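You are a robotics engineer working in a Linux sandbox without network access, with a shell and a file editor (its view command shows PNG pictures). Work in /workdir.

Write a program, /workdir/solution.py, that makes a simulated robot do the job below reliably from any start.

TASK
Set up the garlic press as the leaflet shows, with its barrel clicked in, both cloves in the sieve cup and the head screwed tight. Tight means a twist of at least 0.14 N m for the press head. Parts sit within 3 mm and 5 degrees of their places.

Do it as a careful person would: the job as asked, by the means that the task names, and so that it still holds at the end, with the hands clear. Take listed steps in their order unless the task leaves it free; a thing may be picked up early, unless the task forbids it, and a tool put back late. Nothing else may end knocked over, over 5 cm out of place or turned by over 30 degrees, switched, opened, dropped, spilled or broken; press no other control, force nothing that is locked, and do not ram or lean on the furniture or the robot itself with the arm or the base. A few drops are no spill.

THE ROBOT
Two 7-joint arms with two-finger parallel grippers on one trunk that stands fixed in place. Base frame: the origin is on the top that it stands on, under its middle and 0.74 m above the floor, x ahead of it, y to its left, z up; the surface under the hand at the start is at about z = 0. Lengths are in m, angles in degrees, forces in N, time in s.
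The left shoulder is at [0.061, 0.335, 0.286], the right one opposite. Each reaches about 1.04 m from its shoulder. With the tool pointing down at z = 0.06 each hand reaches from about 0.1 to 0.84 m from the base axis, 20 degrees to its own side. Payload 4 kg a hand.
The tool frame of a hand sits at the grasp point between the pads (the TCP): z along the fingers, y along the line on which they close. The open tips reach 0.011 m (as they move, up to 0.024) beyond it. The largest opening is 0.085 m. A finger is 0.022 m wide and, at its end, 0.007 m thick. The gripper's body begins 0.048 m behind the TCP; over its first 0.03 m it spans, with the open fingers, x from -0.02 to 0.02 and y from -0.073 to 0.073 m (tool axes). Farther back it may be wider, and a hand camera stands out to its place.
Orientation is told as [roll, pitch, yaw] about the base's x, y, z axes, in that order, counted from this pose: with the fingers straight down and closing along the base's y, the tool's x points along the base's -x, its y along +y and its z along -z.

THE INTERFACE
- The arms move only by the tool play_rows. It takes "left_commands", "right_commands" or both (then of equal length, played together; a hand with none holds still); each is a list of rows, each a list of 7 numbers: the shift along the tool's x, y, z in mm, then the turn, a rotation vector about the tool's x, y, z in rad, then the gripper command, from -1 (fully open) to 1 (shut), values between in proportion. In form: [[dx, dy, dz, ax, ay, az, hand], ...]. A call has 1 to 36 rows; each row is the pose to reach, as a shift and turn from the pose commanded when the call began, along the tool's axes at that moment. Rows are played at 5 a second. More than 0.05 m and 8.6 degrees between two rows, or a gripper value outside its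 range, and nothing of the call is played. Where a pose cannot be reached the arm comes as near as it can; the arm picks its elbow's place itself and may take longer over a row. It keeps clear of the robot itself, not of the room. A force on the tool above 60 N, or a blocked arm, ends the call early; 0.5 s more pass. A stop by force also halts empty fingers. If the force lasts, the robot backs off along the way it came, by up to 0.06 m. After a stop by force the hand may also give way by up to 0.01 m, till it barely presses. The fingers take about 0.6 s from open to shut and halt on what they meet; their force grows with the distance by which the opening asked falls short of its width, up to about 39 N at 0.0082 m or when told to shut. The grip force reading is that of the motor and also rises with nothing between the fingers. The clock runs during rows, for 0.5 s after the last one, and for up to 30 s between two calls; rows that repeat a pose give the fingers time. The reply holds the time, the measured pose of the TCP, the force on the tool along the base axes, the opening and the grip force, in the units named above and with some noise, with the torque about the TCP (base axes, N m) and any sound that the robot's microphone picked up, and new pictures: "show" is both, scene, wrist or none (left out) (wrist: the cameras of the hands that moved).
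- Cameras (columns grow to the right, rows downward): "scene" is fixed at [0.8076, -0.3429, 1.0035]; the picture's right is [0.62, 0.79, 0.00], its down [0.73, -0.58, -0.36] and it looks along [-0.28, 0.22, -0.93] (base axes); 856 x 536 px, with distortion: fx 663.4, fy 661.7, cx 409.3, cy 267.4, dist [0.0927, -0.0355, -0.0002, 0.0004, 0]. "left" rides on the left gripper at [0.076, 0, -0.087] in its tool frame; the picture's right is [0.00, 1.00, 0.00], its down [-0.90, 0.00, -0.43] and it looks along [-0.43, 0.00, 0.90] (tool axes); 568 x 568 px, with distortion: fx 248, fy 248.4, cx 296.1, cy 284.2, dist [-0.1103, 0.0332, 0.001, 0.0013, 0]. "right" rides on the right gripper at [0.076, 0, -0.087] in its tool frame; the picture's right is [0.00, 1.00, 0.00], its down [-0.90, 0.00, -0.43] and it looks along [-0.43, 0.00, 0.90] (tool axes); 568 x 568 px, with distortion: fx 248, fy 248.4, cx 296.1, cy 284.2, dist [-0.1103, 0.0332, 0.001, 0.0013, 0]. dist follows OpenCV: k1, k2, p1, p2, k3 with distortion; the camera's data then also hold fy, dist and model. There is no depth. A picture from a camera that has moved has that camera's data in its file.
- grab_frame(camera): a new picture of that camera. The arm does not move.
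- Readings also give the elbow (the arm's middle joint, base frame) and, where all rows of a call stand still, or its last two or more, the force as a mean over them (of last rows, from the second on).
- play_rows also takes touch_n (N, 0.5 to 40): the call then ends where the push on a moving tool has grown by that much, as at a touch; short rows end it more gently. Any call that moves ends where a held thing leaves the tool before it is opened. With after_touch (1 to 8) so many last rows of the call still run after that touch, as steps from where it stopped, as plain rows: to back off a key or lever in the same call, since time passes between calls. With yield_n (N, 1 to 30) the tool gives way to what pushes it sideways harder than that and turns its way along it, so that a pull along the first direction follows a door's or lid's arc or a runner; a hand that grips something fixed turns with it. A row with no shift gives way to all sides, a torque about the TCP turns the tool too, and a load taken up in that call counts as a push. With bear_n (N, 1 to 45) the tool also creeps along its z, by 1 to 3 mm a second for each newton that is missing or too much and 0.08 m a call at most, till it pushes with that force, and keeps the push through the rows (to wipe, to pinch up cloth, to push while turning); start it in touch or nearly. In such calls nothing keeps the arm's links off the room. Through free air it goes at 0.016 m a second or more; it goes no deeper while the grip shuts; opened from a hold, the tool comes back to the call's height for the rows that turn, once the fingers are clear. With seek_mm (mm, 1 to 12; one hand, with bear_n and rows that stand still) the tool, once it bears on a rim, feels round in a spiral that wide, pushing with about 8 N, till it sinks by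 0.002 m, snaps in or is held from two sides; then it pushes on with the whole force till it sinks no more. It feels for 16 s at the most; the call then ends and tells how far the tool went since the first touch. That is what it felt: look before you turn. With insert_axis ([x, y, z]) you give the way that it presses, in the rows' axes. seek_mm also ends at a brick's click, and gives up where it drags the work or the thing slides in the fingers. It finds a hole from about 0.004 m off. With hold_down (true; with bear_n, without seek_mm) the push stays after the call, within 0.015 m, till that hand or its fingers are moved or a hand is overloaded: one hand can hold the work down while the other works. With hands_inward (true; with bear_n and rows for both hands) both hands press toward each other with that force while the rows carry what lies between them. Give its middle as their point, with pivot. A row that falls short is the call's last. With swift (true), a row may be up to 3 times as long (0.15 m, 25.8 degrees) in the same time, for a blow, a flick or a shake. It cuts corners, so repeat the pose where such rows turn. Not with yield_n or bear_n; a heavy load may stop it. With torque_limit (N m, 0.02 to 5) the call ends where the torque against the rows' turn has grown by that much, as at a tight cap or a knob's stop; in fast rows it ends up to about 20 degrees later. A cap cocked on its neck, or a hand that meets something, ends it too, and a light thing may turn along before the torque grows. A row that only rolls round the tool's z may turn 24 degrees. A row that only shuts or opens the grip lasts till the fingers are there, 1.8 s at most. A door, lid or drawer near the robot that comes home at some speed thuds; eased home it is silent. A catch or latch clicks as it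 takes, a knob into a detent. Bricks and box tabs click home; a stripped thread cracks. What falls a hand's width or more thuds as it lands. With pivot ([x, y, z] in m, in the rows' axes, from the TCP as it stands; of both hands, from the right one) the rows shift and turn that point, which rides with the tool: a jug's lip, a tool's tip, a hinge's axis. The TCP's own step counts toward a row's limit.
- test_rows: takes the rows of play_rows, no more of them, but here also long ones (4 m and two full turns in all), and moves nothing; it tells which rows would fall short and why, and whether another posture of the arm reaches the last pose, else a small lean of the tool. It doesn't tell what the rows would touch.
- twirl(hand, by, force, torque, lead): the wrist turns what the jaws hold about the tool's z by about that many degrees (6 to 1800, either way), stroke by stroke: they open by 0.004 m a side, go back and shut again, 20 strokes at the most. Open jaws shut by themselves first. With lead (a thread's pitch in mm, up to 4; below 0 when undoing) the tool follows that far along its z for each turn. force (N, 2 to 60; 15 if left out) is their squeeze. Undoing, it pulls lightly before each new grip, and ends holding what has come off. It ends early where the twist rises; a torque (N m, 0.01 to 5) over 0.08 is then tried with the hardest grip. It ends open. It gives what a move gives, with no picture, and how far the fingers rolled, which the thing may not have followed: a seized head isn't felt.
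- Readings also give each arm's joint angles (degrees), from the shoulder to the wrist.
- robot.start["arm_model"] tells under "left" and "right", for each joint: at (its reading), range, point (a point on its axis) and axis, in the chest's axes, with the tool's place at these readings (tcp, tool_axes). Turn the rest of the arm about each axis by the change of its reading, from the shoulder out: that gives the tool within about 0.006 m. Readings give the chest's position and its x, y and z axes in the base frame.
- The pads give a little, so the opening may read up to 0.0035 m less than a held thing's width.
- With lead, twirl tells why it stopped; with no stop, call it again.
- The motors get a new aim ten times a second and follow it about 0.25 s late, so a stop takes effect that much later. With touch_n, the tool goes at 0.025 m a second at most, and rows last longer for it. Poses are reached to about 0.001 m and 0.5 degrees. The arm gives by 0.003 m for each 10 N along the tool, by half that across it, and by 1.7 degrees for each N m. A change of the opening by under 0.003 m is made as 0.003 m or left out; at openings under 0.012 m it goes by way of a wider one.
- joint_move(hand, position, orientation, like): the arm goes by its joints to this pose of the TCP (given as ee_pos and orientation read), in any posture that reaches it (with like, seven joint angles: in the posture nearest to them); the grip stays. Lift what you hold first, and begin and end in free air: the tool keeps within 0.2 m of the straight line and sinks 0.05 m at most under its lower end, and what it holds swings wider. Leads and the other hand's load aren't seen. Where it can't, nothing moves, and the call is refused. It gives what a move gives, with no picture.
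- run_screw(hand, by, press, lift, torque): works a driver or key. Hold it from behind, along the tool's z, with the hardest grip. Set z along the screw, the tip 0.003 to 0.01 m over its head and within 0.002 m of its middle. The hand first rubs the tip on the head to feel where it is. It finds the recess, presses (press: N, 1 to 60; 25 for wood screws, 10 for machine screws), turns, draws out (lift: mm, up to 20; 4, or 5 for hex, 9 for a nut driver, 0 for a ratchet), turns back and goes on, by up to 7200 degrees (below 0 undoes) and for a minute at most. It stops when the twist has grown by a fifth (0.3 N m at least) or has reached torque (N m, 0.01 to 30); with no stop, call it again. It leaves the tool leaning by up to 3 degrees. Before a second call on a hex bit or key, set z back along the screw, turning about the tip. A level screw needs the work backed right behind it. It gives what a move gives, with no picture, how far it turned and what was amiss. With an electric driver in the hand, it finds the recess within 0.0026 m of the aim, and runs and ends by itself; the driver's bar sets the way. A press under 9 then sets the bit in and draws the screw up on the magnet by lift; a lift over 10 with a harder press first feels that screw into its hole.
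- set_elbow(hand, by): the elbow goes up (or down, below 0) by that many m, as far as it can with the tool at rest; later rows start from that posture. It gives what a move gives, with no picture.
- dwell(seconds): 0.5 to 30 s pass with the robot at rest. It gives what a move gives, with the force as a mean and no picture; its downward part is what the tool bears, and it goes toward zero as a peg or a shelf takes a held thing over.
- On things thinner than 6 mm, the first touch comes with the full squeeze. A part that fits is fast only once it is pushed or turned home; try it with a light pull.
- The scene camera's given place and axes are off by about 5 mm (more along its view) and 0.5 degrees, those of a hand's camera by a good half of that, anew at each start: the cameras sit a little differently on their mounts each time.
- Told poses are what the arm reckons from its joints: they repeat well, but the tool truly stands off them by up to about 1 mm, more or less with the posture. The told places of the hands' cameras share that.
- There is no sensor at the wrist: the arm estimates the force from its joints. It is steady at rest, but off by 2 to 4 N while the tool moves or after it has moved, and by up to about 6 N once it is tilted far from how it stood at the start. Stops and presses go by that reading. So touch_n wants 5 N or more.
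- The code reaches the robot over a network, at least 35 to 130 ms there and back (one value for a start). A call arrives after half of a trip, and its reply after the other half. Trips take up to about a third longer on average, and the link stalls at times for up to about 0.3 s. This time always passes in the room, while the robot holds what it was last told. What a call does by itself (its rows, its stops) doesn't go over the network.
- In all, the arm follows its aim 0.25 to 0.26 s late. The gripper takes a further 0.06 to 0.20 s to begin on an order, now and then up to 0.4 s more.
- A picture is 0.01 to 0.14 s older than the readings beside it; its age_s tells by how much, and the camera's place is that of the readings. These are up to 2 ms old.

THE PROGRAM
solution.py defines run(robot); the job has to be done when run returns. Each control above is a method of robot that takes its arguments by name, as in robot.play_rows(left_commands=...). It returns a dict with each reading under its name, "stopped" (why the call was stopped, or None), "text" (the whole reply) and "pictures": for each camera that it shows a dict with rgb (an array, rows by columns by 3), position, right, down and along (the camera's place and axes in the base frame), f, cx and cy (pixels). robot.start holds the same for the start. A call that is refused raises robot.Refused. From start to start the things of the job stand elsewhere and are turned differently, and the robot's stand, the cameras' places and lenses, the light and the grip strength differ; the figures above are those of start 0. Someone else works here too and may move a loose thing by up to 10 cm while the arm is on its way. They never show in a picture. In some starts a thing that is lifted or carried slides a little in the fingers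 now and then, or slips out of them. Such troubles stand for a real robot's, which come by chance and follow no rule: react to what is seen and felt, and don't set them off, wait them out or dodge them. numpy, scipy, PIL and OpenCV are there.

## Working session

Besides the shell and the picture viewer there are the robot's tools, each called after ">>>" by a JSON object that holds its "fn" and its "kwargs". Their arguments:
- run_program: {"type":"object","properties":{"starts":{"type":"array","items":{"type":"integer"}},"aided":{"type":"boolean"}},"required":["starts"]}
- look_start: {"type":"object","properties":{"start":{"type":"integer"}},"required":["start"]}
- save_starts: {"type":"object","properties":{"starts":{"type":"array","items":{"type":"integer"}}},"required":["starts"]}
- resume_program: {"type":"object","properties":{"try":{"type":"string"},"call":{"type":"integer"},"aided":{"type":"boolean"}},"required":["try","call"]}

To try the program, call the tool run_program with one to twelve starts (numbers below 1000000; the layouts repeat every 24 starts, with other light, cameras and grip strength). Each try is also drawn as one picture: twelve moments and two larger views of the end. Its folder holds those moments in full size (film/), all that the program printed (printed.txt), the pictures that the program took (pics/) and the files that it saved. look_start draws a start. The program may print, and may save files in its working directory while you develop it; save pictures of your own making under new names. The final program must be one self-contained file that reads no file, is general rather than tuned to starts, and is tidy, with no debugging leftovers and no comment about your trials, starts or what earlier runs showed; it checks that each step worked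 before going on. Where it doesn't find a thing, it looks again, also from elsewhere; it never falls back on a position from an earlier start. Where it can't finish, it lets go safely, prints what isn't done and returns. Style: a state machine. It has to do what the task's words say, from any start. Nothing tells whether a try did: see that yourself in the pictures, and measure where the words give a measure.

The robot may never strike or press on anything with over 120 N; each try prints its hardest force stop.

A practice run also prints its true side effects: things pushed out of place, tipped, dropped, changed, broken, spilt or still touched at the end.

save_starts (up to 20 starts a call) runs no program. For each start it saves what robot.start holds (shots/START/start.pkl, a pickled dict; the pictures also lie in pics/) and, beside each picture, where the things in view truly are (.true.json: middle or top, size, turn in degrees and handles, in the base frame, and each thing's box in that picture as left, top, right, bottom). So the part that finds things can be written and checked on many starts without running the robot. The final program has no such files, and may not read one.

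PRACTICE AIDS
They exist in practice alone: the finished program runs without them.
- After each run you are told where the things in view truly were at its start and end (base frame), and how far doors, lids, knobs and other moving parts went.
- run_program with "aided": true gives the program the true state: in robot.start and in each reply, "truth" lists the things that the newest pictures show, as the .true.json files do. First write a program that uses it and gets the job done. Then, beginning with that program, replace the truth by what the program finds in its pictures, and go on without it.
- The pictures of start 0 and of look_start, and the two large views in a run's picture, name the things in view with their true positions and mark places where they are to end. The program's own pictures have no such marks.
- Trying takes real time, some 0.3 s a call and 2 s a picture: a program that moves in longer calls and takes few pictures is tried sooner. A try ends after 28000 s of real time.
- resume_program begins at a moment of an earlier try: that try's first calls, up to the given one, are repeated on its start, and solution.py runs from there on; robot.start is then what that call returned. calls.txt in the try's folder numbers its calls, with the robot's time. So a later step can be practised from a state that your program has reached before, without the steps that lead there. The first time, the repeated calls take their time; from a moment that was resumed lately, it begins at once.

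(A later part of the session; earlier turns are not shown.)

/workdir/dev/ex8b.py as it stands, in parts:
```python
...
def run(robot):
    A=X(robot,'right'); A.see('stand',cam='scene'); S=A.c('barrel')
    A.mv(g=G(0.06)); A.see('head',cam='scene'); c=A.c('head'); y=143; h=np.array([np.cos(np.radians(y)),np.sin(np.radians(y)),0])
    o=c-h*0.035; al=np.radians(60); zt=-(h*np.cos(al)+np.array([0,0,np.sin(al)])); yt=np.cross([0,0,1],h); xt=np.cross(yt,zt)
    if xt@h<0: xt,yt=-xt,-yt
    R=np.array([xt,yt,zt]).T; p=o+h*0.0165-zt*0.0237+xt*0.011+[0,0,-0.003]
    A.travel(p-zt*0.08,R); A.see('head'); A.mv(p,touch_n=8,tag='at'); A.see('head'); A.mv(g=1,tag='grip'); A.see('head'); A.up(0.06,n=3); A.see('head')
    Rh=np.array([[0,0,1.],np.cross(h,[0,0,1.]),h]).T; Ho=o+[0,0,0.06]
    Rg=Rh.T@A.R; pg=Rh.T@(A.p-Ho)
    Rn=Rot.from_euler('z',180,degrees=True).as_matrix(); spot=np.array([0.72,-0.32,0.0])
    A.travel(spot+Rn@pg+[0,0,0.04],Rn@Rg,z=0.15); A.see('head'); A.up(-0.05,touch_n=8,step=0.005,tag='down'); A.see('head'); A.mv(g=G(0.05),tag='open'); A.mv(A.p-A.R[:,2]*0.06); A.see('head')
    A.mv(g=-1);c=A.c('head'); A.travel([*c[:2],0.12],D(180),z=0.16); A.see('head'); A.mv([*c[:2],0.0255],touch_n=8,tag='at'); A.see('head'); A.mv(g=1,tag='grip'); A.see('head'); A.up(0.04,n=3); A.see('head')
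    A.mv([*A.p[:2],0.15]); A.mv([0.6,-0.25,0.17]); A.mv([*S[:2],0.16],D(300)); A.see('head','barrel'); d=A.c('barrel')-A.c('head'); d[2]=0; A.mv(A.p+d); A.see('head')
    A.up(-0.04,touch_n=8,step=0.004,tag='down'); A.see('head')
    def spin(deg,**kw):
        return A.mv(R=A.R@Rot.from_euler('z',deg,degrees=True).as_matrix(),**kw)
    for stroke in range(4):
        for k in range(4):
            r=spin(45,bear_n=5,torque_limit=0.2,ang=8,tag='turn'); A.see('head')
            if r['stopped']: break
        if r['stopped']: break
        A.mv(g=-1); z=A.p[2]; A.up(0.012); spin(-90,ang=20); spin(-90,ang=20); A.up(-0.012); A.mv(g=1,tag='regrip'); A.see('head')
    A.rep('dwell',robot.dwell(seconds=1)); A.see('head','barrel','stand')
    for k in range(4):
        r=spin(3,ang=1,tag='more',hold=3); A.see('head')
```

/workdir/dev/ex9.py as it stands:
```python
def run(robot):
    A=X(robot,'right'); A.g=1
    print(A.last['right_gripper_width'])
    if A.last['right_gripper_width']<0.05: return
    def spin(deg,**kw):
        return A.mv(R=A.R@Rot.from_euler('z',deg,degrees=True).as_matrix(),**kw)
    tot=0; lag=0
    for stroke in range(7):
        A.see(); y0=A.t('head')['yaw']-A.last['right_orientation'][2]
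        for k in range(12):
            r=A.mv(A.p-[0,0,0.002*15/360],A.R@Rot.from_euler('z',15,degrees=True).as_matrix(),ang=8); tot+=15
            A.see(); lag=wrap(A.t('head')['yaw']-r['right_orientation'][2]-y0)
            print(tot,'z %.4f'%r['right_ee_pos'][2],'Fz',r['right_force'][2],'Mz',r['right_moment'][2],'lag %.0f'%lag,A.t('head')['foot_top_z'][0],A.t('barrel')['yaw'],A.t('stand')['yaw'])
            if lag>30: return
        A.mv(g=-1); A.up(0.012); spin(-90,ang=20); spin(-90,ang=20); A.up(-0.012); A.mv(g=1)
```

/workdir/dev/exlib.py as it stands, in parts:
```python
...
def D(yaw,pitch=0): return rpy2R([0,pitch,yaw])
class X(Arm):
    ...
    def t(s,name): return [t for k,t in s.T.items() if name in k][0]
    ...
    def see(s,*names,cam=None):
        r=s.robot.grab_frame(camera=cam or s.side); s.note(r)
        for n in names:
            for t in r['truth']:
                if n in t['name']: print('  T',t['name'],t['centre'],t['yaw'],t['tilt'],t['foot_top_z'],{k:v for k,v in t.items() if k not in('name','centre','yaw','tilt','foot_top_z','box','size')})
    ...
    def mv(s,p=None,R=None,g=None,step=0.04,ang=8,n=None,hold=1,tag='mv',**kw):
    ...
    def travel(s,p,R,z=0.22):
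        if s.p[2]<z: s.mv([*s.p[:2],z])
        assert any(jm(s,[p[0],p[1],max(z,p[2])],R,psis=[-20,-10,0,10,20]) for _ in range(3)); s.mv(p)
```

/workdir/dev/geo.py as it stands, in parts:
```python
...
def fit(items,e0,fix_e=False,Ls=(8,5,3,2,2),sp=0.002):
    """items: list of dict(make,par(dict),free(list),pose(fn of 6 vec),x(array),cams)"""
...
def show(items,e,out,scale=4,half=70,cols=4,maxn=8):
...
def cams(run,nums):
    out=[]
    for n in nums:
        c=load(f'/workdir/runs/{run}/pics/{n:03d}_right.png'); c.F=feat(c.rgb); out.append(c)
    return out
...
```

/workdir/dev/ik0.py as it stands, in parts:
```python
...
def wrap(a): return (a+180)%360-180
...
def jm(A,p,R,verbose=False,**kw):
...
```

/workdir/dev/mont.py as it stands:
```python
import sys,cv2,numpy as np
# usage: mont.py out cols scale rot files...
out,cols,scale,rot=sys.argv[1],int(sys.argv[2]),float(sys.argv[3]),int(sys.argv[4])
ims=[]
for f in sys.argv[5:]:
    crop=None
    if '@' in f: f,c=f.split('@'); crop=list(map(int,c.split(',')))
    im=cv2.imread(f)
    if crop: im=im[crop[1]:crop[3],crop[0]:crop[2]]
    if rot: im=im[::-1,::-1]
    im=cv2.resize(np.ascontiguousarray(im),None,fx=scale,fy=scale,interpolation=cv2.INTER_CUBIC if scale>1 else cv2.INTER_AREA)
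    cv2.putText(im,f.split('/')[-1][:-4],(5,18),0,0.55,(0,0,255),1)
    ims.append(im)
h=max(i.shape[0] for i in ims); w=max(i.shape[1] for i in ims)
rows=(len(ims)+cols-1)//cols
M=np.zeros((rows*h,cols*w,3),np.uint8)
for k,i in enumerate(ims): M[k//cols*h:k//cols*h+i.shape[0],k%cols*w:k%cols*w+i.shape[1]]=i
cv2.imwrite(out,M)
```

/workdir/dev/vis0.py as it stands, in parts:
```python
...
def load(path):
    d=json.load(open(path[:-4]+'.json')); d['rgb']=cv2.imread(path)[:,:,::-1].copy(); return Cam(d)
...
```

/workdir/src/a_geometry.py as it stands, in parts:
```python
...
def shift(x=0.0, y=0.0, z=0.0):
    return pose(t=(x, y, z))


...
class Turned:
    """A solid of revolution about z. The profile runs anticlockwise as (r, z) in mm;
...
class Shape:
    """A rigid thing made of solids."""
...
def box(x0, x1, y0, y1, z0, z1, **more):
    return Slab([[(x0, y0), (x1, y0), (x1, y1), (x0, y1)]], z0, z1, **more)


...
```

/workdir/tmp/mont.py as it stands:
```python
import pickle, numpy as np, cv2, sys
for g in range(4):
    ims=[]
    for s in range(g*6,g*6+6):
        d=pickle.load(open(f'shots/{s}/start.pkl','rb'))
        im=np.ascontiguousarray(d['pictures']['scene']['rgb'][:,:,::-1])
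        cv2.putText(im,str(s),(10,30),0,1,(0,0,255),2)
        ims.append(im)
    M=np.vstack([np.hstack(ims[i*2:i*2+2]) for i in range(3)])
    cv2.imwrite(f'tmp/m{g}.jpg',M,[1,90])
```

>>> {"fn": "resume_program", "kwargs": {"try": "runs/013_start15", "call": 172, "aided": true}}

```text
start 15: the program ran to its end; ended at 198 s after 0 calls; force stops 0; side effects: none; picture: runs/014_start15/film.png
truly, at the start (base frame, m): press stand middle [0.431, -0.162, 0.044], turned -96.0 degrees; steel catch cup middle [0.557, -0.065, 0.016], turned -16.0 degrees; press yoke middle [0.696, -0.074, 0.005], turned -162.0 degrees; steel sieve cup middle [0.633, -0.18, 0.022], turned -102.0 degrees; plump garlic clove middle [0.262, -0.108, 0.011], turned -1.0 degrees; plump garlic clove middle [0.3, -0.104, 0.011], turned 15.0 degrees; brass barrel middle [0.77, -0.311, 0.029], turned 179.0 degrees; press head middle [0.719, -0.214, 0.027], turned 65.0 degrees; white saucer middle [0.282, -0.106, 0.008], turned 6.0 degrees; leaflet middle [0.588, 0.213, 0.133], turned -5.0 degrees
truly, at the end (base frame, m): press stand middle [0.431, -0.162, 0.044], turned -96.0 degrees; steel catch cup middle [0.431, -0.162, 0.031], turned -16.0 degrees; press yoke middle [0.43, -0.162, 0.075], turned -96.0 degrees; steel sieve cup middle [0.43, -0.162, 0.083], turned -100.0 degrees; plump garlic clove middle [0.262, -0.108, 0.011], turned -1.0 degrees; plump garlic clove middle [0.3, -0.104, 0.011], turned 15.0 degrees; brass barrel middle [0.43, -0.162, 0.087], turned -155.0 degrees; press head middle [0.794, -0.211, 0.017], turned 84.0 degrees; white saucer middle [0.282, -0.106, 0.008], turned 6.0 degrees; leaflet middle [0.588, 0.213, 0.133], turned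 -5.0 degrees
0.0
```

```bash
cd /workdir; paste <(sed -n 140,150p runs/013_start15/calls.txt) <(sed -n 140,150p runs/014_start15/calls.txt); head -20 runs/013_start15/printed.txt | cut -c1-250; ls -a runs/013_start15
```

```text
140 155.9 s grab_frame	140 155.9 s grab_frame
141 157.6 s play_rows	141 157.6 s play_rows
142 157.7 s grab_frame	142 157.7 s grab_frame
143 159.1 s play_rows	143 159.1 s play_rows
144 159.2 s grab_frame	144 159.2 s grab_frame
145 160.5 s play_rows	145 160.5 s play_rows
146 169.7 s joint_move	146 160.6 s joint_move
147 170.9 s play_rows	147 161.8 s play_rows
148 171.0 s grab_frame	148 161.9 s grab_frame
149 173.7 s play_rows	149 164.8 s play_rows
150 173.8 s grab_frame	150 164.9 s grab_frame
  T press stand [0.431, -0.162, 0.044] -96.0 0 [0.0, 0.088] {}
  T press head [0.719, -0.214, 0.027] 65.0 90 [0.0, 0.054] {}
jm [ 0.685 -0.188  0.22 ] [  0. -30. -37.] err [ 0.   0.4 -0.1] 0.3 dq [-1. -0. -1.  0.  0. -0. -0.] q [ 25.  39.  -0.  74.  32.  56. 102.] dt 7.1 None
  T press head [0.719, -0.214, 0.027] 65.0 90 [0.0, 0.054] {}
at t 155.8 p [0.7166, -0.212, 0.0388] o [0.0, -29.9, -37.1] F [-1.6, -1.2, 3.5] M [0.16, 0.02, -0.14] w 0.0599 0.2
  T press head [0.719, -0.214, 0.027] 65.0 90 [0.0, 0.054] {}
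grip t 157.6 p [0.7167, -0.212, 0.0395] o [0.3, -29.9, -37.1] F [-0.5, 0.5, 5.7] M [0.22, 0.16, 0.0] w 0.026 37.9
  T press head [0.721, -0.215, 0.027] 47.0 90 [-0.003, 0.057] {}
  T press head [0.721, -0.216, 0.086] 46.0 89 [0.056, 0.116] {}
REFUSED [ 0.708 -0.32   0.15 ] [  2.  41.  -0. 120.  -2. -41.   1.] it found no way there; nothing moved
jm [ 0.708 -0.32   0.15 ] [  0.  60. 180.] err [ 0.   0.3 -0.6] 0.1 dq [-1.  0. -1.  0. -0. -0.  1.] q [  2.  41.  -0. 120.  -2. -41.   1.] dt 9.2 None
  T press head [0.72, -0.32, 0.072] -174.0 2 [0.037, 0.108] {}
down t 173.7 p [0.7083, -0.3203, 0.0397] o [0.0, 60.1, -179.8] F [0.5, -1.2, 2.6] M [0.0, 0.66, -0.23] w 0.0255 38.1
   >> stopped in row 10 (right hand): touch
  T press head [0.721, -0.32, 0.035] -174.0 1 [0.0, 0.071] {}
open t 175.2 p [0.7081, -0.3195, 0.0398] o [0.0, 60.1, -179.9] F [-0.5, -1.8, 3.8] M [0.07, 0.57, -0.23] w 0.0501 0.1
  T press head [0.721, -0.32, 0.035] -174.0 0 [0.0, 0.07] {}
jm [ 0.721 -0.32   0.16 ] [  0.   0. 180.] err [0.2 0.  0.1] 0.2 dq [-0. -0. -0.  0.  0. -0.  0.] q [ 1. 56. -0. 43. -0. 81. -1.] dt 7.3 None
  T press head [0.721, -0.32, 0.035] -174.0 0 [0.0, 0.07] {}
at t 192.7 p [0.721, -0.32, 0.0254] o [-0.1, 0.1, 179.9] F [0.1, -0.1, 1.6] M [-0.08, 0.16, -0.08] w 0.0851 0.1
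.
..
calls.txt
film
film.png
pics
printed.txt
solution.py
```

```bash
cd /workdir
python - <<'E'
a=open('dev/ex8.py').read()
a=a.replace("A.travel(spot+Rn@pg+[0,0,0.04],Rn@Rg,z=0.15)","A.mv([0.72,-0.3,0.2]); jm(A,[0.72,-0.3,0.2],D(180),psis=[0]); jm(A,[0.72,-0.3,0.2],D(180,30),psis=[0]); A.travel(spot+Rn@pg+[0,0,0.04],Rn@Rg,z=0.15)")
open('dev/ex8.py','w').write(a)
open('dev/ex8b.py','w').write(a+open('dev/ex9.py').read().split('A.g=1\n')[1])
E
cat dev/base0.py dev/ik0.py dev/exlib.py dev/ex8b.py > solution.py
```

```text
(no output)
```

>>> {"fn": "resume_program", "kwargs": {"try": "runs/010_start15", "call": 131, "aided": true}}

```text
start 15: the program ran to its end; ended at 323 s after 174 calls; force stops 0; side effects: press head is still touched; picture: runs/015_start15/film.png
truly, at the start (base frame, m): press stand middle [0.431, -0.162, 0.044], turned -96.0 degrees; steel catch cup middle [0.557, -0.065, 0.016], turned -16.0 degrees; press yoke middle [0.696, -0.074, 0.005], turned -162.0 degrees; steel sieve cup middle [0.633, -0.18, 0.022], turned -102.0 degrees; plump garlic clove middle [0.262, -0.108, 0.011], turned -1.0 degrees; plump garlic clove middle [0.3, -0.104, 0.011], turned 15.0 degrees; brass barrel middle [0.77, -0.311, 0.029], turned 179.0 degrees; press head middle [0.719, -0.214, 0.027], turned 65.0 degrees; white saucer middle [0.282, -0.106, 0.008], turned 6.0 degrees; leaflet middle [0.588, 0.213, 0.133], turned -5.0 degrees
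truly, at the end (base frame, m): press stand middle [0.43, -0.162, 0.044], turned -96.0 degrees; steel catch cup middle [0.431, -0.162, 0.031], turned -16.0 degrees; press yoke middle [0.43, -0.162, 0.075], turned -96.0 degrees; steel sieve cup middle [0.43, -0.162, 0.083], turned -104.0 degrees; plump garlic clove middle [0.262, -0.108, 0.011], turned -1.0 degrees; plump garlic clove middle [0.3, -0.104, 0.011], turned 15.0 degrees; brass barrel middle [0.43, -0.162, 0.087], turned -158.0 degrees; press head middle [0.43, -0.162, 0.14], turned -59.0 degrees; white saucer middle [0.282, -0.106, 0.008], turned 6.0 degrees; leaflet middle [0.588, 0.213, 0.133], turned -5.0 degrees
-0 0.109 -155.0 -96.0
105 z 0.1348 Fz 2.7 Mz -0.1 lag -1 0.109 -155.0 -96.0
120 z 0.1347 Fz 1.5 Mz -0.16 lag -1 0.109 -155.0 -96.0
135 z 0.1347 Fz 1.8 Mz -0.21 lag -1 0.109 -155.0 -96.0
150 z 0.1346 Fz 1.6 Mz -0.25 lag -1 0.108 -155.0 -96.0
165 z 0.1345 Fz 3.2 Mz -0.2 lag -0 0.108 -155.0 -96.0
180 z 0.1344 Fz 2.4 Mz -0.08 lag -1 0.108 -155.0 -96.0
195 z 0.1339 Fz 0.6 Mz -0.2 lag -0 0.108 -155.0 -96.0
210 z 0.1338 Fz 1.4 Mz -0.25 lag 0 0.108 -155.0 -96.0
225 z 0.1338 Fz 0.7 Mz -0.31 lag 0 0.108 -155.0 -96.0
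240 z 0.1337 Fz 0.9 Mz -0.19 lag 0 0.108 -155.0 -96.0
255 z 0.1336 Fz 1.9 Mz -0.13 lag 0 0.108 -155.0 -96.0
270 z 0.1336 Fz 1.7 Mz -0.11 lag 0 0.108 -155.0 -96.0
285 z 0.1336 Fz 2.7 Mz -0.16 lag 0 0.108 -155.0 -96.0
300 z 0.1335 Fz 2.7 Mz -0.17 lag 0 0.108 -155.0 -96.0
315 z 0.1334 Fz 1.6 Mz -0.09 lag 0 0.107 -155.0 -96.0
330 z 0.1334 Fz 1.7 Mz -0.07 lag 0 0.107 -155.0 -96.0
345 z 0.1333 Fz 2.0 Mz -0.26 lag -0 0.107 -155.0 -96.0
360 z 0.1332 Fz 1.7 Mz -0.28 lag 0 0.107 -155.0 -96.0
375 z 0.1327 Fz 2.5 Mz -0.21 lag 0 0.107 -155.0 -96.0
390 z 0.1326 Fz 2.5 Mz -0.26 lag 0 0.107 -155.0 -96.0
405 z 0.1327 Fz 3.5 Mz -0.48 lag -1 0.107 -155.0 -96.0
420 z 0.1327 Fz 1.1 Mz -0.21 lag -0 0.107 -155.0 -96.0
435 z 0.1326 Fz 2.1 Mz -0.26 lag 0 0.107 -155.0 -96.0
450 z 0.1325 Fz 1.7 Mz -0.1 lag -1 0.107 -155.0 -96.0
465 z 0.1324 Fz 2.0 Mz -0.11 lag 0 0.107 -155.0 -96.0
480 z 0.1323 Fz 2.6 Mz -0.12 lag -0 0.107 -155.0 -96.0
495 z 0.1323 Fz 2.1 Mz -0.34 lag 0 0.107 -155.0 -96.0
510 z 0.1322 Fz 3.0 Mz -0.28 lag 0 0.106 -155.0 -96.0
525 z 0.1324 Fz 2.4 Mz -0.08 lag -0 0.106 -155.0 -96.0
540 z 0.1324 Fz 1.5 Mz -0.27 lag 0 0.106 -155.0 -96.0
555 z 0.1321 Fz 3.6 Mz -0.01 lag 0 0.106 -155.0 -96.0
570 z 0.1320 Fz 4.1 Mz 0.03 lag 0 0.106 -155.0 -96.0
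585 z 0.1319 Fz 5.3 Mz -0.27 lag 0 0.106 -155.0 -96.0
600 z 0.1318 Fz 5.2 Mz -0.09 lag -0 0.106 -155.0 -96.0
615 z 0.1317 Fz 4.8 Mz -0.05 lag -0 0.106 -155.0 -96.0
630 z 0.1316 Fz 5.3 Mz -0.02 lag -0 0.106 -155.0 -96.0
   >> heard: pop
645 z 0.1314 Fz 4.1 Mz 0.03 lag 0 0.106 -155.0 -96.0
660 z 0.1313 Fz 5.3 Mz -0.05 lag -0 0.106 -155.0 -96.0
675 z 0.1313 Fz 5.5 Mz -0.17 lag -1 0.105 -155.0 -96.0
690 z 0.1313 Fz 5.9 Mz -0.27 lag 0 0.105 -155.0 -96.0
705 z 0.1312 Fz 5.5 Mz -0.08 lag -0 0.105 -156.0 -96.0
720 z 0.1312 Fz 4.5 Mz 0.14 lag -0 0.105 -158.0 -96.0
   >> heard: snap
735 z 0.1308 Fz 4.0 Mz 0.13 lag 12 0.105 -158.0 -96.0
750 z 0.1306 Fz 2.2 Mz 0.52 lag 27 0.105 -158.0 -96.0
765 z 0.1305 Fz 0.9 Mz 0.93 lag 40 0.105 -158.0 -96.0
```

```bash
cd /workdir
grep -c REFUSED runs/015_start15/printed.txt; awk 'NR>170{printf "%s:%s:%s ",$1,$2,substr($4,1,1)}' runs/015_start15/calls.txt; grep -n -A3 '^down' runs/015_start15/printed.txt | tail -4
```

```text
0
171:211.3:p 172:211.4:g 173:213.9:p 174:214.0:g 175:214.2:g 176:215.4:p 177:215.5:g 178:216.8:p 179:216.9:g 180:218.1:p 181:218.2:g 182:219.4:p 183:219.5:g 184:220.8:p 185:220.9:g 186:222.1:p 187:222.2:g 188:223.4:p 189:223.6:g 190:224.8:p 191:224.9:g 192:226.1:p 193:226.2:g 194:227.5:p 195:227.6:g 196:228.8:p 197:228.9:g 198:230.2:p 199:230.3:g 200:231.7:p 201:232.8:p 202:234.7:p 203:236.7:p 204:237.8:p 205:239.7:p 206:239.8:g 207:241.0:p 208:241.1:g 209:242.3:p 210:242.4:g 211:243.7:p 212:243.8:g 213:245.0:p 214:245.1:g 215:246.6:p 216:246.7:g 217:248.0:p 218:248.1:g 219:249.3:p 220:249.4:g 221:250.6:p 222:250.8:g 223:252.0:p 224:252.1:g 225:253.3:p 226:253.5:g 227:254.7:p 228:254.8:g 229:256.0:p 230:256.1:g 231:257.6:p 232:258.6:p 233:260.6:p 234:262.9:p 235:263.9:p 236:265.8:p 237:265.9:g 238:267.2:p 239:267.3:g 240:268.5:p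 241:268.6:g 242:269.9:p 243:270.0:g 244:271.2:p 245:271.3:g 246:272.6:p 247:272.7:g 248:273.9:p 249:274.1:g 250:275.3:p 251:275.4:g 252:276.6:p 253:276.7:g 254:278.0:p 255:278.1:g 256:279.4:p 257:279.5:g 258:280.7:p 259:280.8:g 260:282.1:p 261:282.2:g 262:283.6:p 263:284.6:p 264:286.9:p 265:289.2:p 266:290.4:p 267:292.3:p 268:292.5:g 269:293.7:p 270:293.8:g 271:295.0:p 272:295.2:g 273:296.4:p 274:296.5:g 275:297.8:p 276:297.9:g 277:299.2:p 278:299.3:g 279:300.5:p 280:300.8:g 281:302.0:p 282:302.1:g 283:303.3:p 284:303.4:g 285:304.7:p 286:304.8:g 287:306.0:p 288:306.2:g 289:307.4:p 290:307.5:g 291:308.7:p 292:308.8:g 293:310.7:p 294:311.7:p 295:314.0:p 296:316.3:p 297:317.3:p 298:319.2:p 299:319.4:g 300:320.6:p 301:320.7:g 302:321.9:p 303:322.1:g 304:323.3:p 305:323.4:g 29:down t 213.9 p [0.4303, -0.1622, 0.1353] o [0.0, -0.1, -60.0] F [0.0, -2.3, 0.8] M [0.02, 0.16, -0.11] w 0.0535 37.1
30-   >> stopped in row 9 (right hand): touch
31-  T press head [0.43, -0.162, 0.144] -55.0 0 [0.109, 0.179] {}
32-0.0535
```

```bash
cd /workdir; cat > dev/ex10.py <<'E'
def run(robot):
    A=X(robot,'right'); A.g=1
    if A.last['right_gripper_width']<0.05: return
    tot=540; A.see(); y0=A.t('head')['yaw']-A.last['right_orientation'][2]
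    for k in range(40):
        d=15 if tot<690 else 3
        r=A.mv(A.p-[0,0,0.002*d/360],A.R@Rot.from_euler('z',d,degrees=True).as_matrix(),ang=8); tot+=d
        A.see(); lag=wrap(A.t('head')['yaw']-r['right_orientation'][2]-y0)
        print(tot,'z %.4f'%r['right_ee_pos'][2],r['right_force'],r['right_moment'],'lag %.0f'%lag,A.t('head')['foot_top_z'][0],A.t('barrel')['yaw'],A.t('stand')['yaw'],r['right_gripper_width'])
        if lag>22: return
E
cat dev/base0.py dev/ik0.py dev/exlib.py dev/ex10.py > solution.py
```

```text
(no output)
```

>>> {"fn": "resume_program", "kwargs": {"try": "runs/015_start15", "call": 267, "aided": true}}

```text
start 15: the program ran to its end; ended at 291 s after 0 calls; force stops 0; side effects: none; picture: runs/016_start15/film.png
truly, at the start (base frame, m): press stand middle [0.431, -0.162, 0.044], turned -96.0 degrees; steel catch cup middle [0.557, -0.065, 0.016], turned -16.0 degrees; press yoke middle [0.696, -0.074, 0.005], turned -162.0 degrees; steel sieve cup middle [0.633, -0.18, 0.022], turned -102.0 degrees; plump garlic clove middle [0.262, -0.108, 0.011], turned -1.0 degrees; plump garlic clove middle [0.3, -0.104, 0.011], turned 15.0 degrees; brass barrel middle [0.77, -0.311, 0.029], turned 179.0 degrees; press head middle [0.719, -0.214, 0.027], turned 65.0 degrees; white saucer middle [0.282, -0.106, 0.008], turned 6.0 degrees; leaflet middle [0.588, 0.213, 0.133], turned -5.0 degrees
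truly, at the end (base frame, m): press stand middle [0.431, -0.162, 0.044], turned -96.0 degrees; steel catch cup middle [0.431, -0.162, 0.031], turned -16.0 degrees; press yoke middle [0.43, -0.162, 0.075], turned -96.0 degrees; steel sieve cup middle [0.43, -0.162, 0.083], turned -100.0 degrees; plump garlic clove middle [0.262, -0.108, 0.011], turned -1.0 degrees; plump garlic clove middle [0.3, -0.104, 0.011], turned 15.0 degrees; brass barrel middle [0.43, -0.162, 0.087], turned -155.0 degrees; press head middle [0.497, -0.088, 0.022], turned 39.0 degrees; white saucer middle [0.282, -0.106, 0.008], turned 6.0 degrees; leaflet middle [0.588, 0.213, 0.133], turned -5.0 degrees
```

```bash
cd /workdir; paste <(sed -n 143,175p runs/015_start15/calls.txt) <(sed -n 143,175p runs/016_start15/calls.txt); head -20 runs/015_start15/printed.txt | cut -c1-200
```

```text
143 159.1 s play_rows	143 159.1 s play_rows
144 159.2 s grab_frame	144 159.2 s grab_frame
145 160.9 s play_rows	145 160.9 s play_rows
146 168.0 s joint_move	146 168.0 s joint_move
147 171.7 s joint_move	147 171.7 s joint_move
148 176.2 s joint_move	148 176.2 s joint_move
149 177.4 s play_rows	149 177.4 s play_rows
150 177.5 s grab_frame	150 177.5 s grab_frame
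151 180.2 s play_rows	151 180.2 s play_rows
152 180.3 s grab_frame	152 180.3 s grab_frame
153 181.8 s play_rows	153 181.8 s play_rows
154 183.1 s play_rows	154 183.1 s play_rows
155 183.2 s grab_frame	155 183.2 s grab_frame
156 184.7 s play_rows	156 184.7 s play_rows
157 186.1 s play_rows	157 186.1 s play_rows
158 193.3 s joint_move	158 193.3 s joint_move
159 194.5 s play_rows	159 194.5 s play_rows
160 194.6 s grab_frame	160 194.6 s grab_frame
161 199.2 s play_rows	161 199.2 s play_rows
162 199.4 s grab_frame	162 199.4 s grab_frame
163 201.3 s play_rows	163 201.3 s play_rows
164 201.4 s grab_frame	164 201.4 s grab_frame
165 202.9 s play_rows	165 202.9 s play_rows
166 203.0 s grab_frame	166 203.0 s grab_frame
167 204.4 s play_rows	167 204.4 s play_rows
168 206.1 s play_rows	168 206.1 s play_rows
169 210.1 s play_rows	169 207.9 s play_rows
170 210.2 s grab_frame	170 208.0 s grab_frame
171 211.3 s play_rows	171 209.1 s play_rows
172 211.4 s grab_frame	172 209.2 s grab_frame
173 213.9 s play_rows	173 212.3 s play_rows
174 214.0 s grab_frame	174 212.4 s grab_frame
175 214.2 s grab_frame	175 212.5 s grab_frame
  T press stand [0.431, -0.162, 0.044] -96.0 0 [0.0, 0.088] {}
  T press head [0.719, -0.214, 0.027] 65.0 90 [0.0, 0.054] {}
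jm [ 0.685 -0.188  0.22 ] [  0. -30. -37.] err [-0.2  0.5 -0.2] 0.2 dq [-0. -0. -1.  0.  1. -0. -0.] q [ 25.  39.  -0.  74.  32.  56. 102.] dt 7.1 None
  T press head [0.719, -0.214, 0.027] 65.0 90 [0.0, 0.054] {}
at t 155.8 p [0.7169, -0.2128, 0.0385] o [0.2, -30.1, -37.1] F [-1.2, -0.9, 3.4] M [0.06, 0.08, -0.18] w 0.0599 0.0
  T press head [0.719, -0.214, 0.027] 65.0 90 [0.0, 0.054] {}
grip t 157.6 p [0.717, -0.2118, 0.0398] o [-0.2, -30.1, -37.0] F [-0.6, -1.6, 6.0] M [0.25, 0.05, -0.21] w 0.026 36.9
  T press head [0.721, -0.215, 0.027] 47.0 90 [-0.002, 0.057] {}
  T press head [0.721, -0.215, 0.086] 45.0 89 [0.057, 0.116] {}
jm [ 0.72 -0.3   0.2 ] [  0.   0. 180.] err [ 0.  -0.4  0. ] 0.2 dq [-0.  0. -0. -1.  0.  1.  0.] q [ 3. 55. -0. 37. -0. 87. -3.] dt 7.1 None
jm [ 0.72 -0.3   0.2 ] [  0.  30. 180.] err [ 0.2  0.  -0.3] 0.3 dq [ 1.  0.  1. -0. -1.  0.  0.] q [ 3. 35. -0. 87.  4. 28. -6.] dt 3.7 None
jm [ 0.708 -0.32   0.15 ] [  0.  60. 180.] err [-0.7  0.  -0.7] 0.3 dq [-0.  0. -0.  0. -0. -1.  0.] q [  2.  41.  -0. 120.  -2. -41.   1.] dt 4.5 None
  T press head [0.721, -0.32, 0.073] -175.0 1 [0.037, 0.108] {}
down t 180.2 p [0.7086, -0.3198, 0.0391] o [0.3, 60.3, -179.8] F [-1.0, 0.1, 3.8] M [0.05, 0.48, -0.16] w 0.0255 36.4
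   >> stopped in row 10 (right hand): touch
  T press head [0.722, -0.32, 0.035] -175.0 0 [0.0, 0.07] {}
open t 181.8 p [0.7086, -0.3199, 0.0391] o [-0.5, 60.0, 179.5] F [-0.1, -0.5, 4.1] M [0.07, 0.52, -0.22] w 0.0501 0.1
  T press head [0.722, -0.32, 0.035] -175.0 0 [0.0, 0.07] {}
jm [ 0.722 -0.32   0.16 ] [  0.   0. 180.] err [ 0.1  0.3 -0.1] 0.2 dq [ 0.  0.  1. -0. -1.  0.  0.] q [ 1. 57. -0. 42. -0. 81. -1.] dt 7.2 None
  T press head [0.722, -0.32, 0.035] -175.0 0 [0.0, 0.07] {}
```

```bash
cd /workdir
ls runs/006_start23/pics | grep png | tr '\n' ' '; python dev/mont.py tmp/m.png 3 2.0 1 runs/008_start15/pics/{104,110}_right.png@156,130,436,410 runs/006_start23/pics/{063,068}_right.png@156,130,436,410 runs/010_start15/pics/$(ls runs/010_start15/pics | grep right.png | tail -1)@156,180,436,460 runs/007_start15/pics/022_right.png@156,110,436,390
```

```text
000_left.png 000_right.png 000_scene.png 003_scene.png 007_right.png 012_right.png 017_right.png 022_right.png 026_right.png 031_right.png 034_scene.png 038_right.png 043_right.png 048_right.png 053_right.png 058_right.png 063_right.png 068_right.png 
```

View /workdir/tmp/m.png

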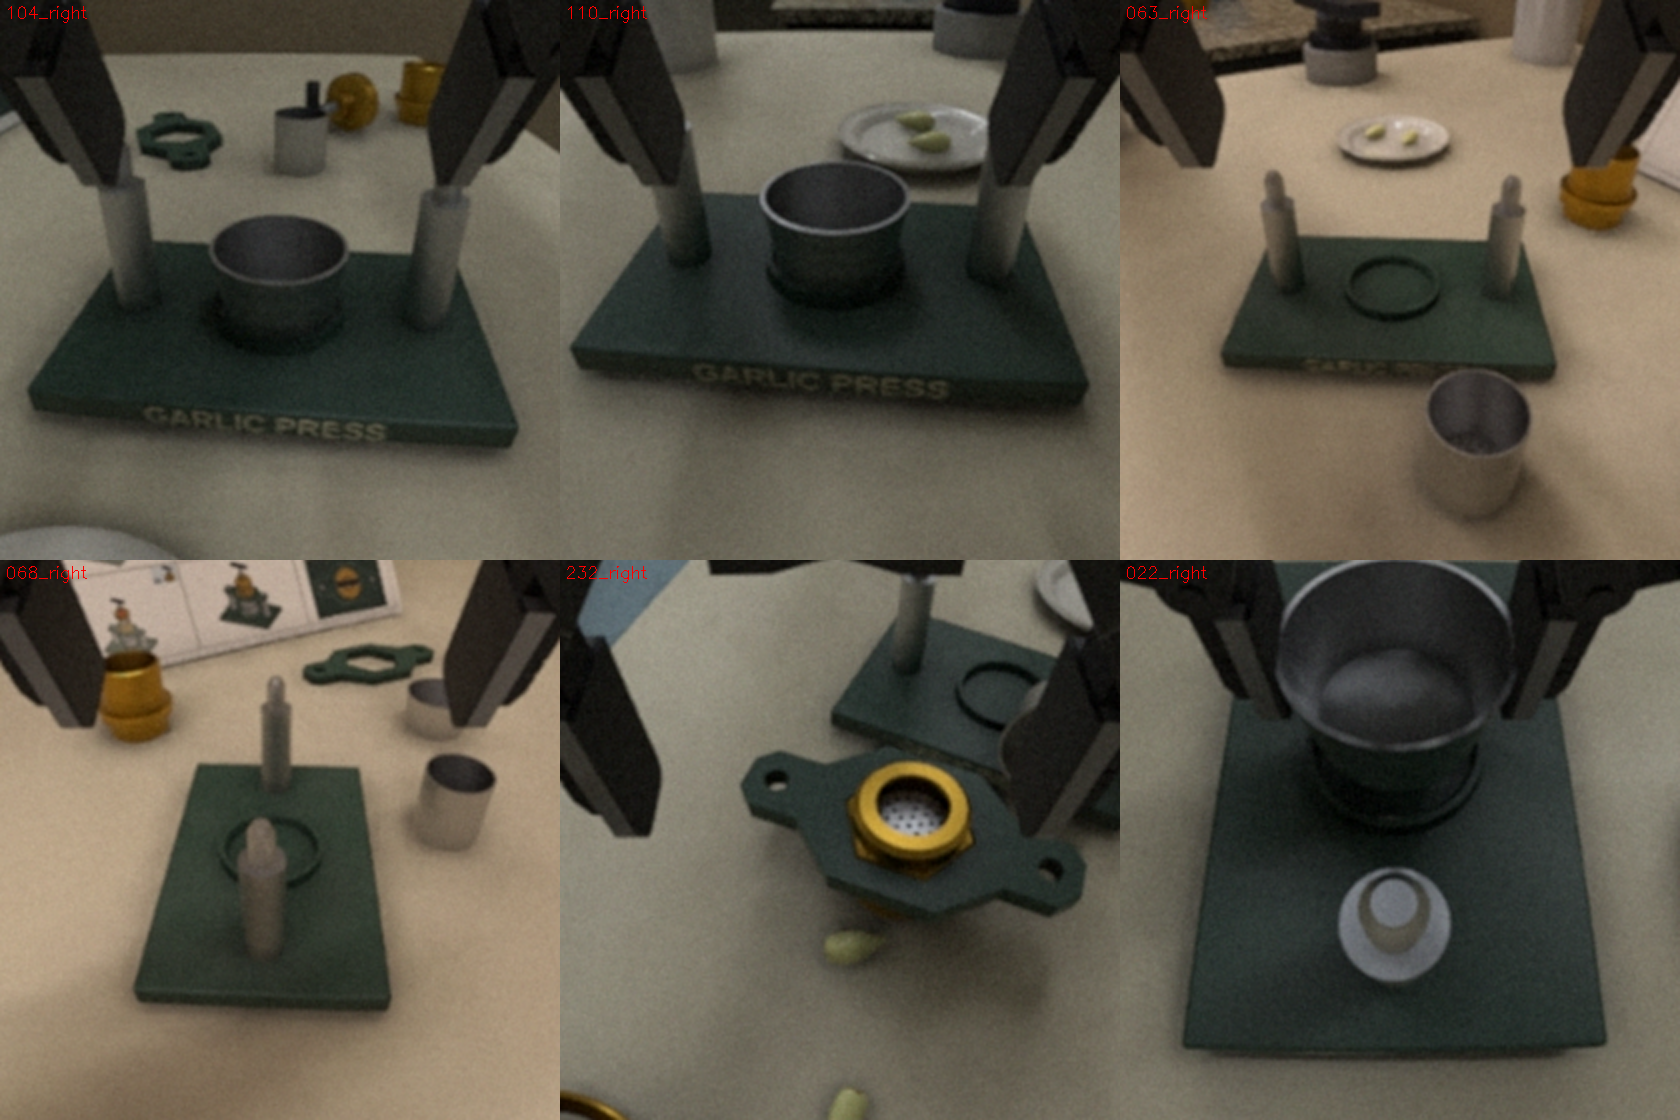

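```bash
cd /workdir; cat > tmp/t.py <<'E'
exec(open('/workdir/dev/geo.py').read())
def mk(p):
    post=lambda s:Turned([(0,p['h']),(p['rp'],p['h']),(p['rp'],p['zs']),(p['rq'],p['zs']),(p['rq'],p['zq']),(p['rt'],p['zt']),(0,p['zt'])],rims=(2,5),at=shift(s*p['xp']/1000))
    return Shape(box(-p['a'],p['a'],-p['b'],p['b'],p['z0'],p['h']),post(1),post(-1),Turned([(p['ri'],p['h']),(p['ro'],p['h']),(p['ro'],p['zr']),(p['ri'],p['zr'])],rims=(2,3)))
par=dict(a=85,b=55,z0=3,h=15,rp=9,zs=70,rq=4.5,zq=84,rt=2.5,zt=88,xp=60,ri=24,ro=27,zr=21)
for free in (['a','b','z0','h','rp','zs','rq','rt','xp','ri','ro','zr'],):
  it=dict(make=mk,par=dict(par),free=free,pose=flat,x=np.array([460,-180,-123.]),cams=cams('006_start23',[38,43,48,53,58,63,68]))
  import json
  t=[t for t in json.load(open('shots/23/pics/000_scene.true.json'))['things'] if 'stand' in t['name']][0]; it['x']=np.array([t['centre'][0]*1000,t['centre'][1]*1000,t['yaw']]); print(it['x'])
  it['free']=[]; e=fit([it],np.zeros(6),Ls=(10,8,5,3))
  it['free']=free; e=fit([it],e,Ls=(3,2,2))
  show([it],e,'tmp/m.png',scale=2,half=105)
  it2=dict(make=mk,par=dict(it['par']),free=[],pose=flat,x=np.array([431,-162,-96.]),cams=cams('008_start15',[100,104,110])+cams('007_start15',[22,29,32]))
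  e=fit([it2],np.zeros(6),Ls=(10,8,5,3)); it2['free']=['a','b','z0','h','rp','zs','rt','xp']; fit([it2],e,Ls=(3,2,2))
E
python tmp/t.py
```

```text
[ 457. -178. -123.]
rms 0.498 cam [-0.75 -2.44 -0.99 -0.77 -0.09  0.26]
[ 454.43 -179.82 -122.71] {'a': 85.0, 'b': 55.0, 'z0': 3.0, 'h': 15.0, 'rp': 9.0, 'zs': 70.0, 'rq': 4.5, 'zq': 84.0, 'rt': 2.5, 'zt': 88.0, 'xp': 60.0, 'ri': 24.0, 'ro': 27.0, 'zr': 21.0}
rms 0.324 cam [-1.72 -0.95 -2.15 -0.18  0.16 -0.16]
[ 454.35 -179.83 -122.2 ] {'a': 86.46, 'b': 55.69, 'z0': 5.19, 'h': 11.5, 'rp': 9.08, 'zs': 68.84, 'rq': 4.9, 'zq': 84.0, 'rt': 2.83, 'zt': 88.0, 'xp': 61.19, 'ri': 26.09, 'ro': 26.11, 'zr': 16.35}
rms 0.445 cam [-0.84  1.27  4.4   0.09  0.02 -0.21]
[ 428.84 -162.66  -95.52] {'a': 86.46, 'b': 55.69, 'z0': 5.19, 'h': 11.5, 'rp': 9.08, 'zs': 68.84, 'rq': 4.9, 'zq': 84.0, 'rt': 2.83, 'zt': 88.0, 'xp': 61.19, 'ri': 26.09, 'ro': 26.11, 'zr': 16.35}
rms 0.244 cam [-0.74  2.56  5.87  0.18  0.03 -0.13]
[ 428.94 -162.71  -95.58] {'a': 84.21, 'b': 54.43, 'z0': 5.01, 'h': 14.4, 'rp': 8.94, 'zs': 70.18, 'rq': 4.9, 'zq': 84.0, 'rt': 2.97, 'zt': 88.0, 'xp': 59.84, 'ri': 26.09, 'ro': 26.11, 'zr': 16.35}
```

View /workdir/tmp/m.png

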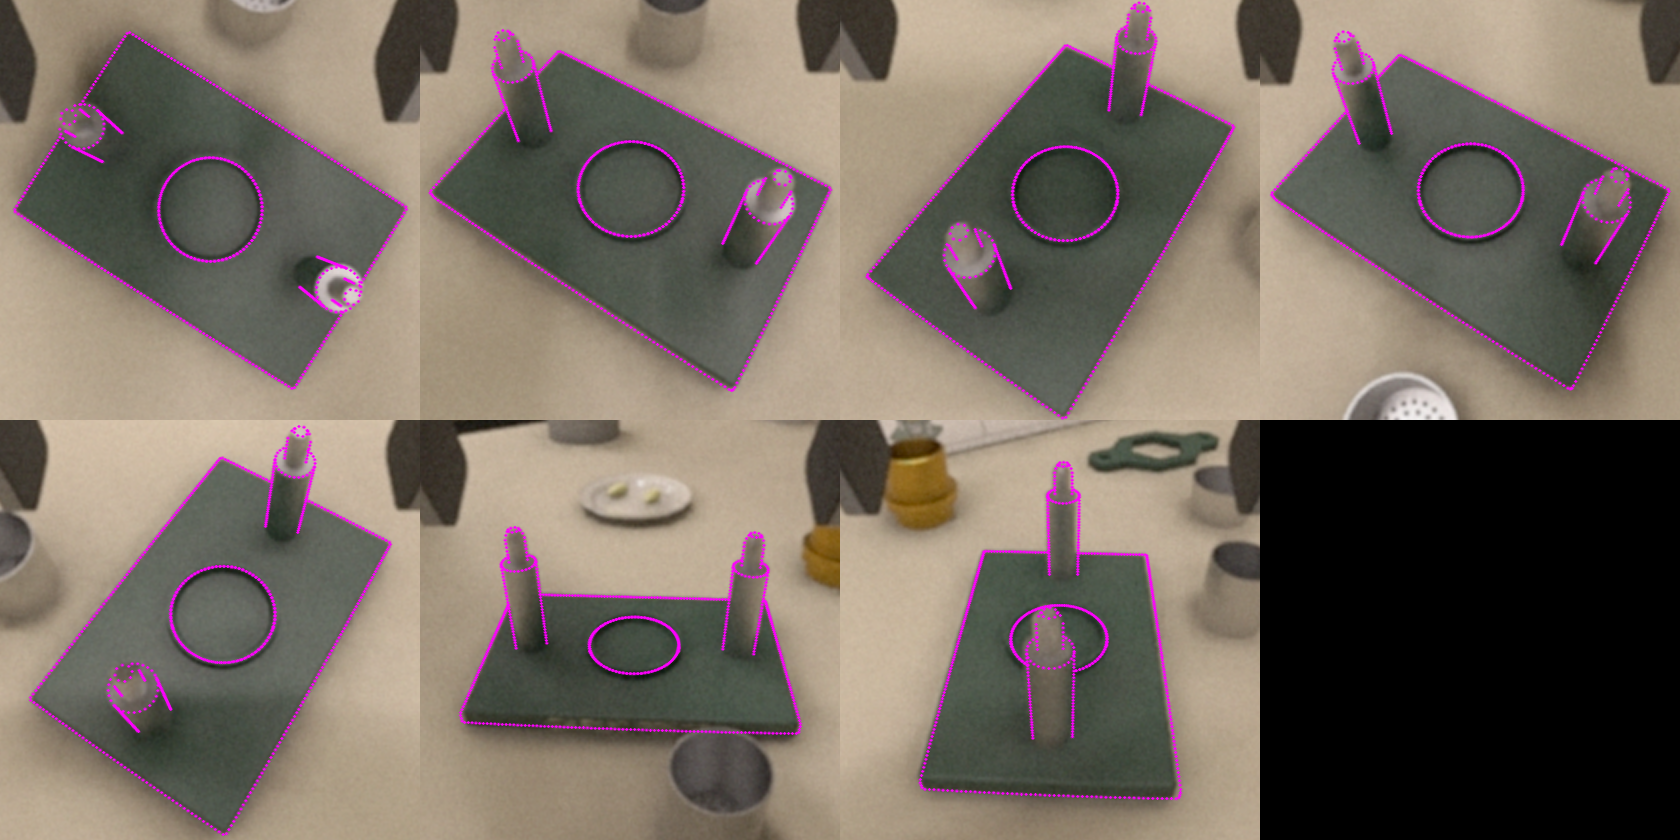

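```bash
cd /workdir; cat > tmp/t.py <<'E'
exec(open('/workdir/dev/geo.py').read())
print(open('runs/007_start15/pics/022_right.json').read())
post=lambda s:Turned([(0,15),(9,15),(9,70),(5,70),(5,84),(3,88),(0,88)],rims=(2,5),at=shift(s*0.06))
mk=lambda p:Shape(post(1),post(-1))
mk2=lambda p:Shape(post(1),post(-1),box(-85,85,-55,55,3,15))
for run,nums,x in (('006_start23',[38,43,48,53,58,63,68],[457,-178,-123.]),('008_start15',[100,104,110],[431,-162,-96.])):
  C=cams(run,nums)
  if '008' in run: C+=cams('007_start15',[22,29,32,63,90,110])+cams('011_start15',[201,205])
  it=dict(make=mk2,par={},free=[],pose=flat,x=np.array(x),cams=C)
  e=fit([it],np.zeros(6),Ls=(10,8,5,3)); it['make']=mk; e=fit([it],e,Ls=(3,2,2,2))
  it['make']=mk2
  if '006' in run: it['cams']=[C[0],C[1],C[4],C[6]]; show([it],e,'tmp/m.png',scale=4,half=100,cols=2)
E
python tmp/t.py
```

```text
{"position": [0.4366, -0.087, 0.1568], "right": [0.9947, -0.1024, -0.0025], "down": [-0.0914, -0.8993, 0.4277], "along": [-0.0461, -0.4252, -0.9039], "f": 248.0, "cx": 296.1, "cy": 284.2, "fy": 248.4, "dist": [-0.1103, 0.0332, 0.001, 0.0013, 0], "model": "radial", "age_s": 0.108}
rms 0.48 cam [-0.63 -2.45 -1.04 -0.76 -0.11  0.31]
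[ 454.41 -179.83 -122.75] {}
rms 0.292 cam [-1.1  -2.69  1.2  -0.84  0.03  0.54]
[ 454.55 -179.88 -122.88] {}
rms 0.273 cam [-0.6   3.03  3.94  0.16 -0.01 -0.12]
[ 428.99 -162.76  -95.61] {}
rms 0.256 cam [-0.43  2.34  5.62  0.17 -0.05  0.14]
[ 428.93 -162.65  -95.87] {}
```

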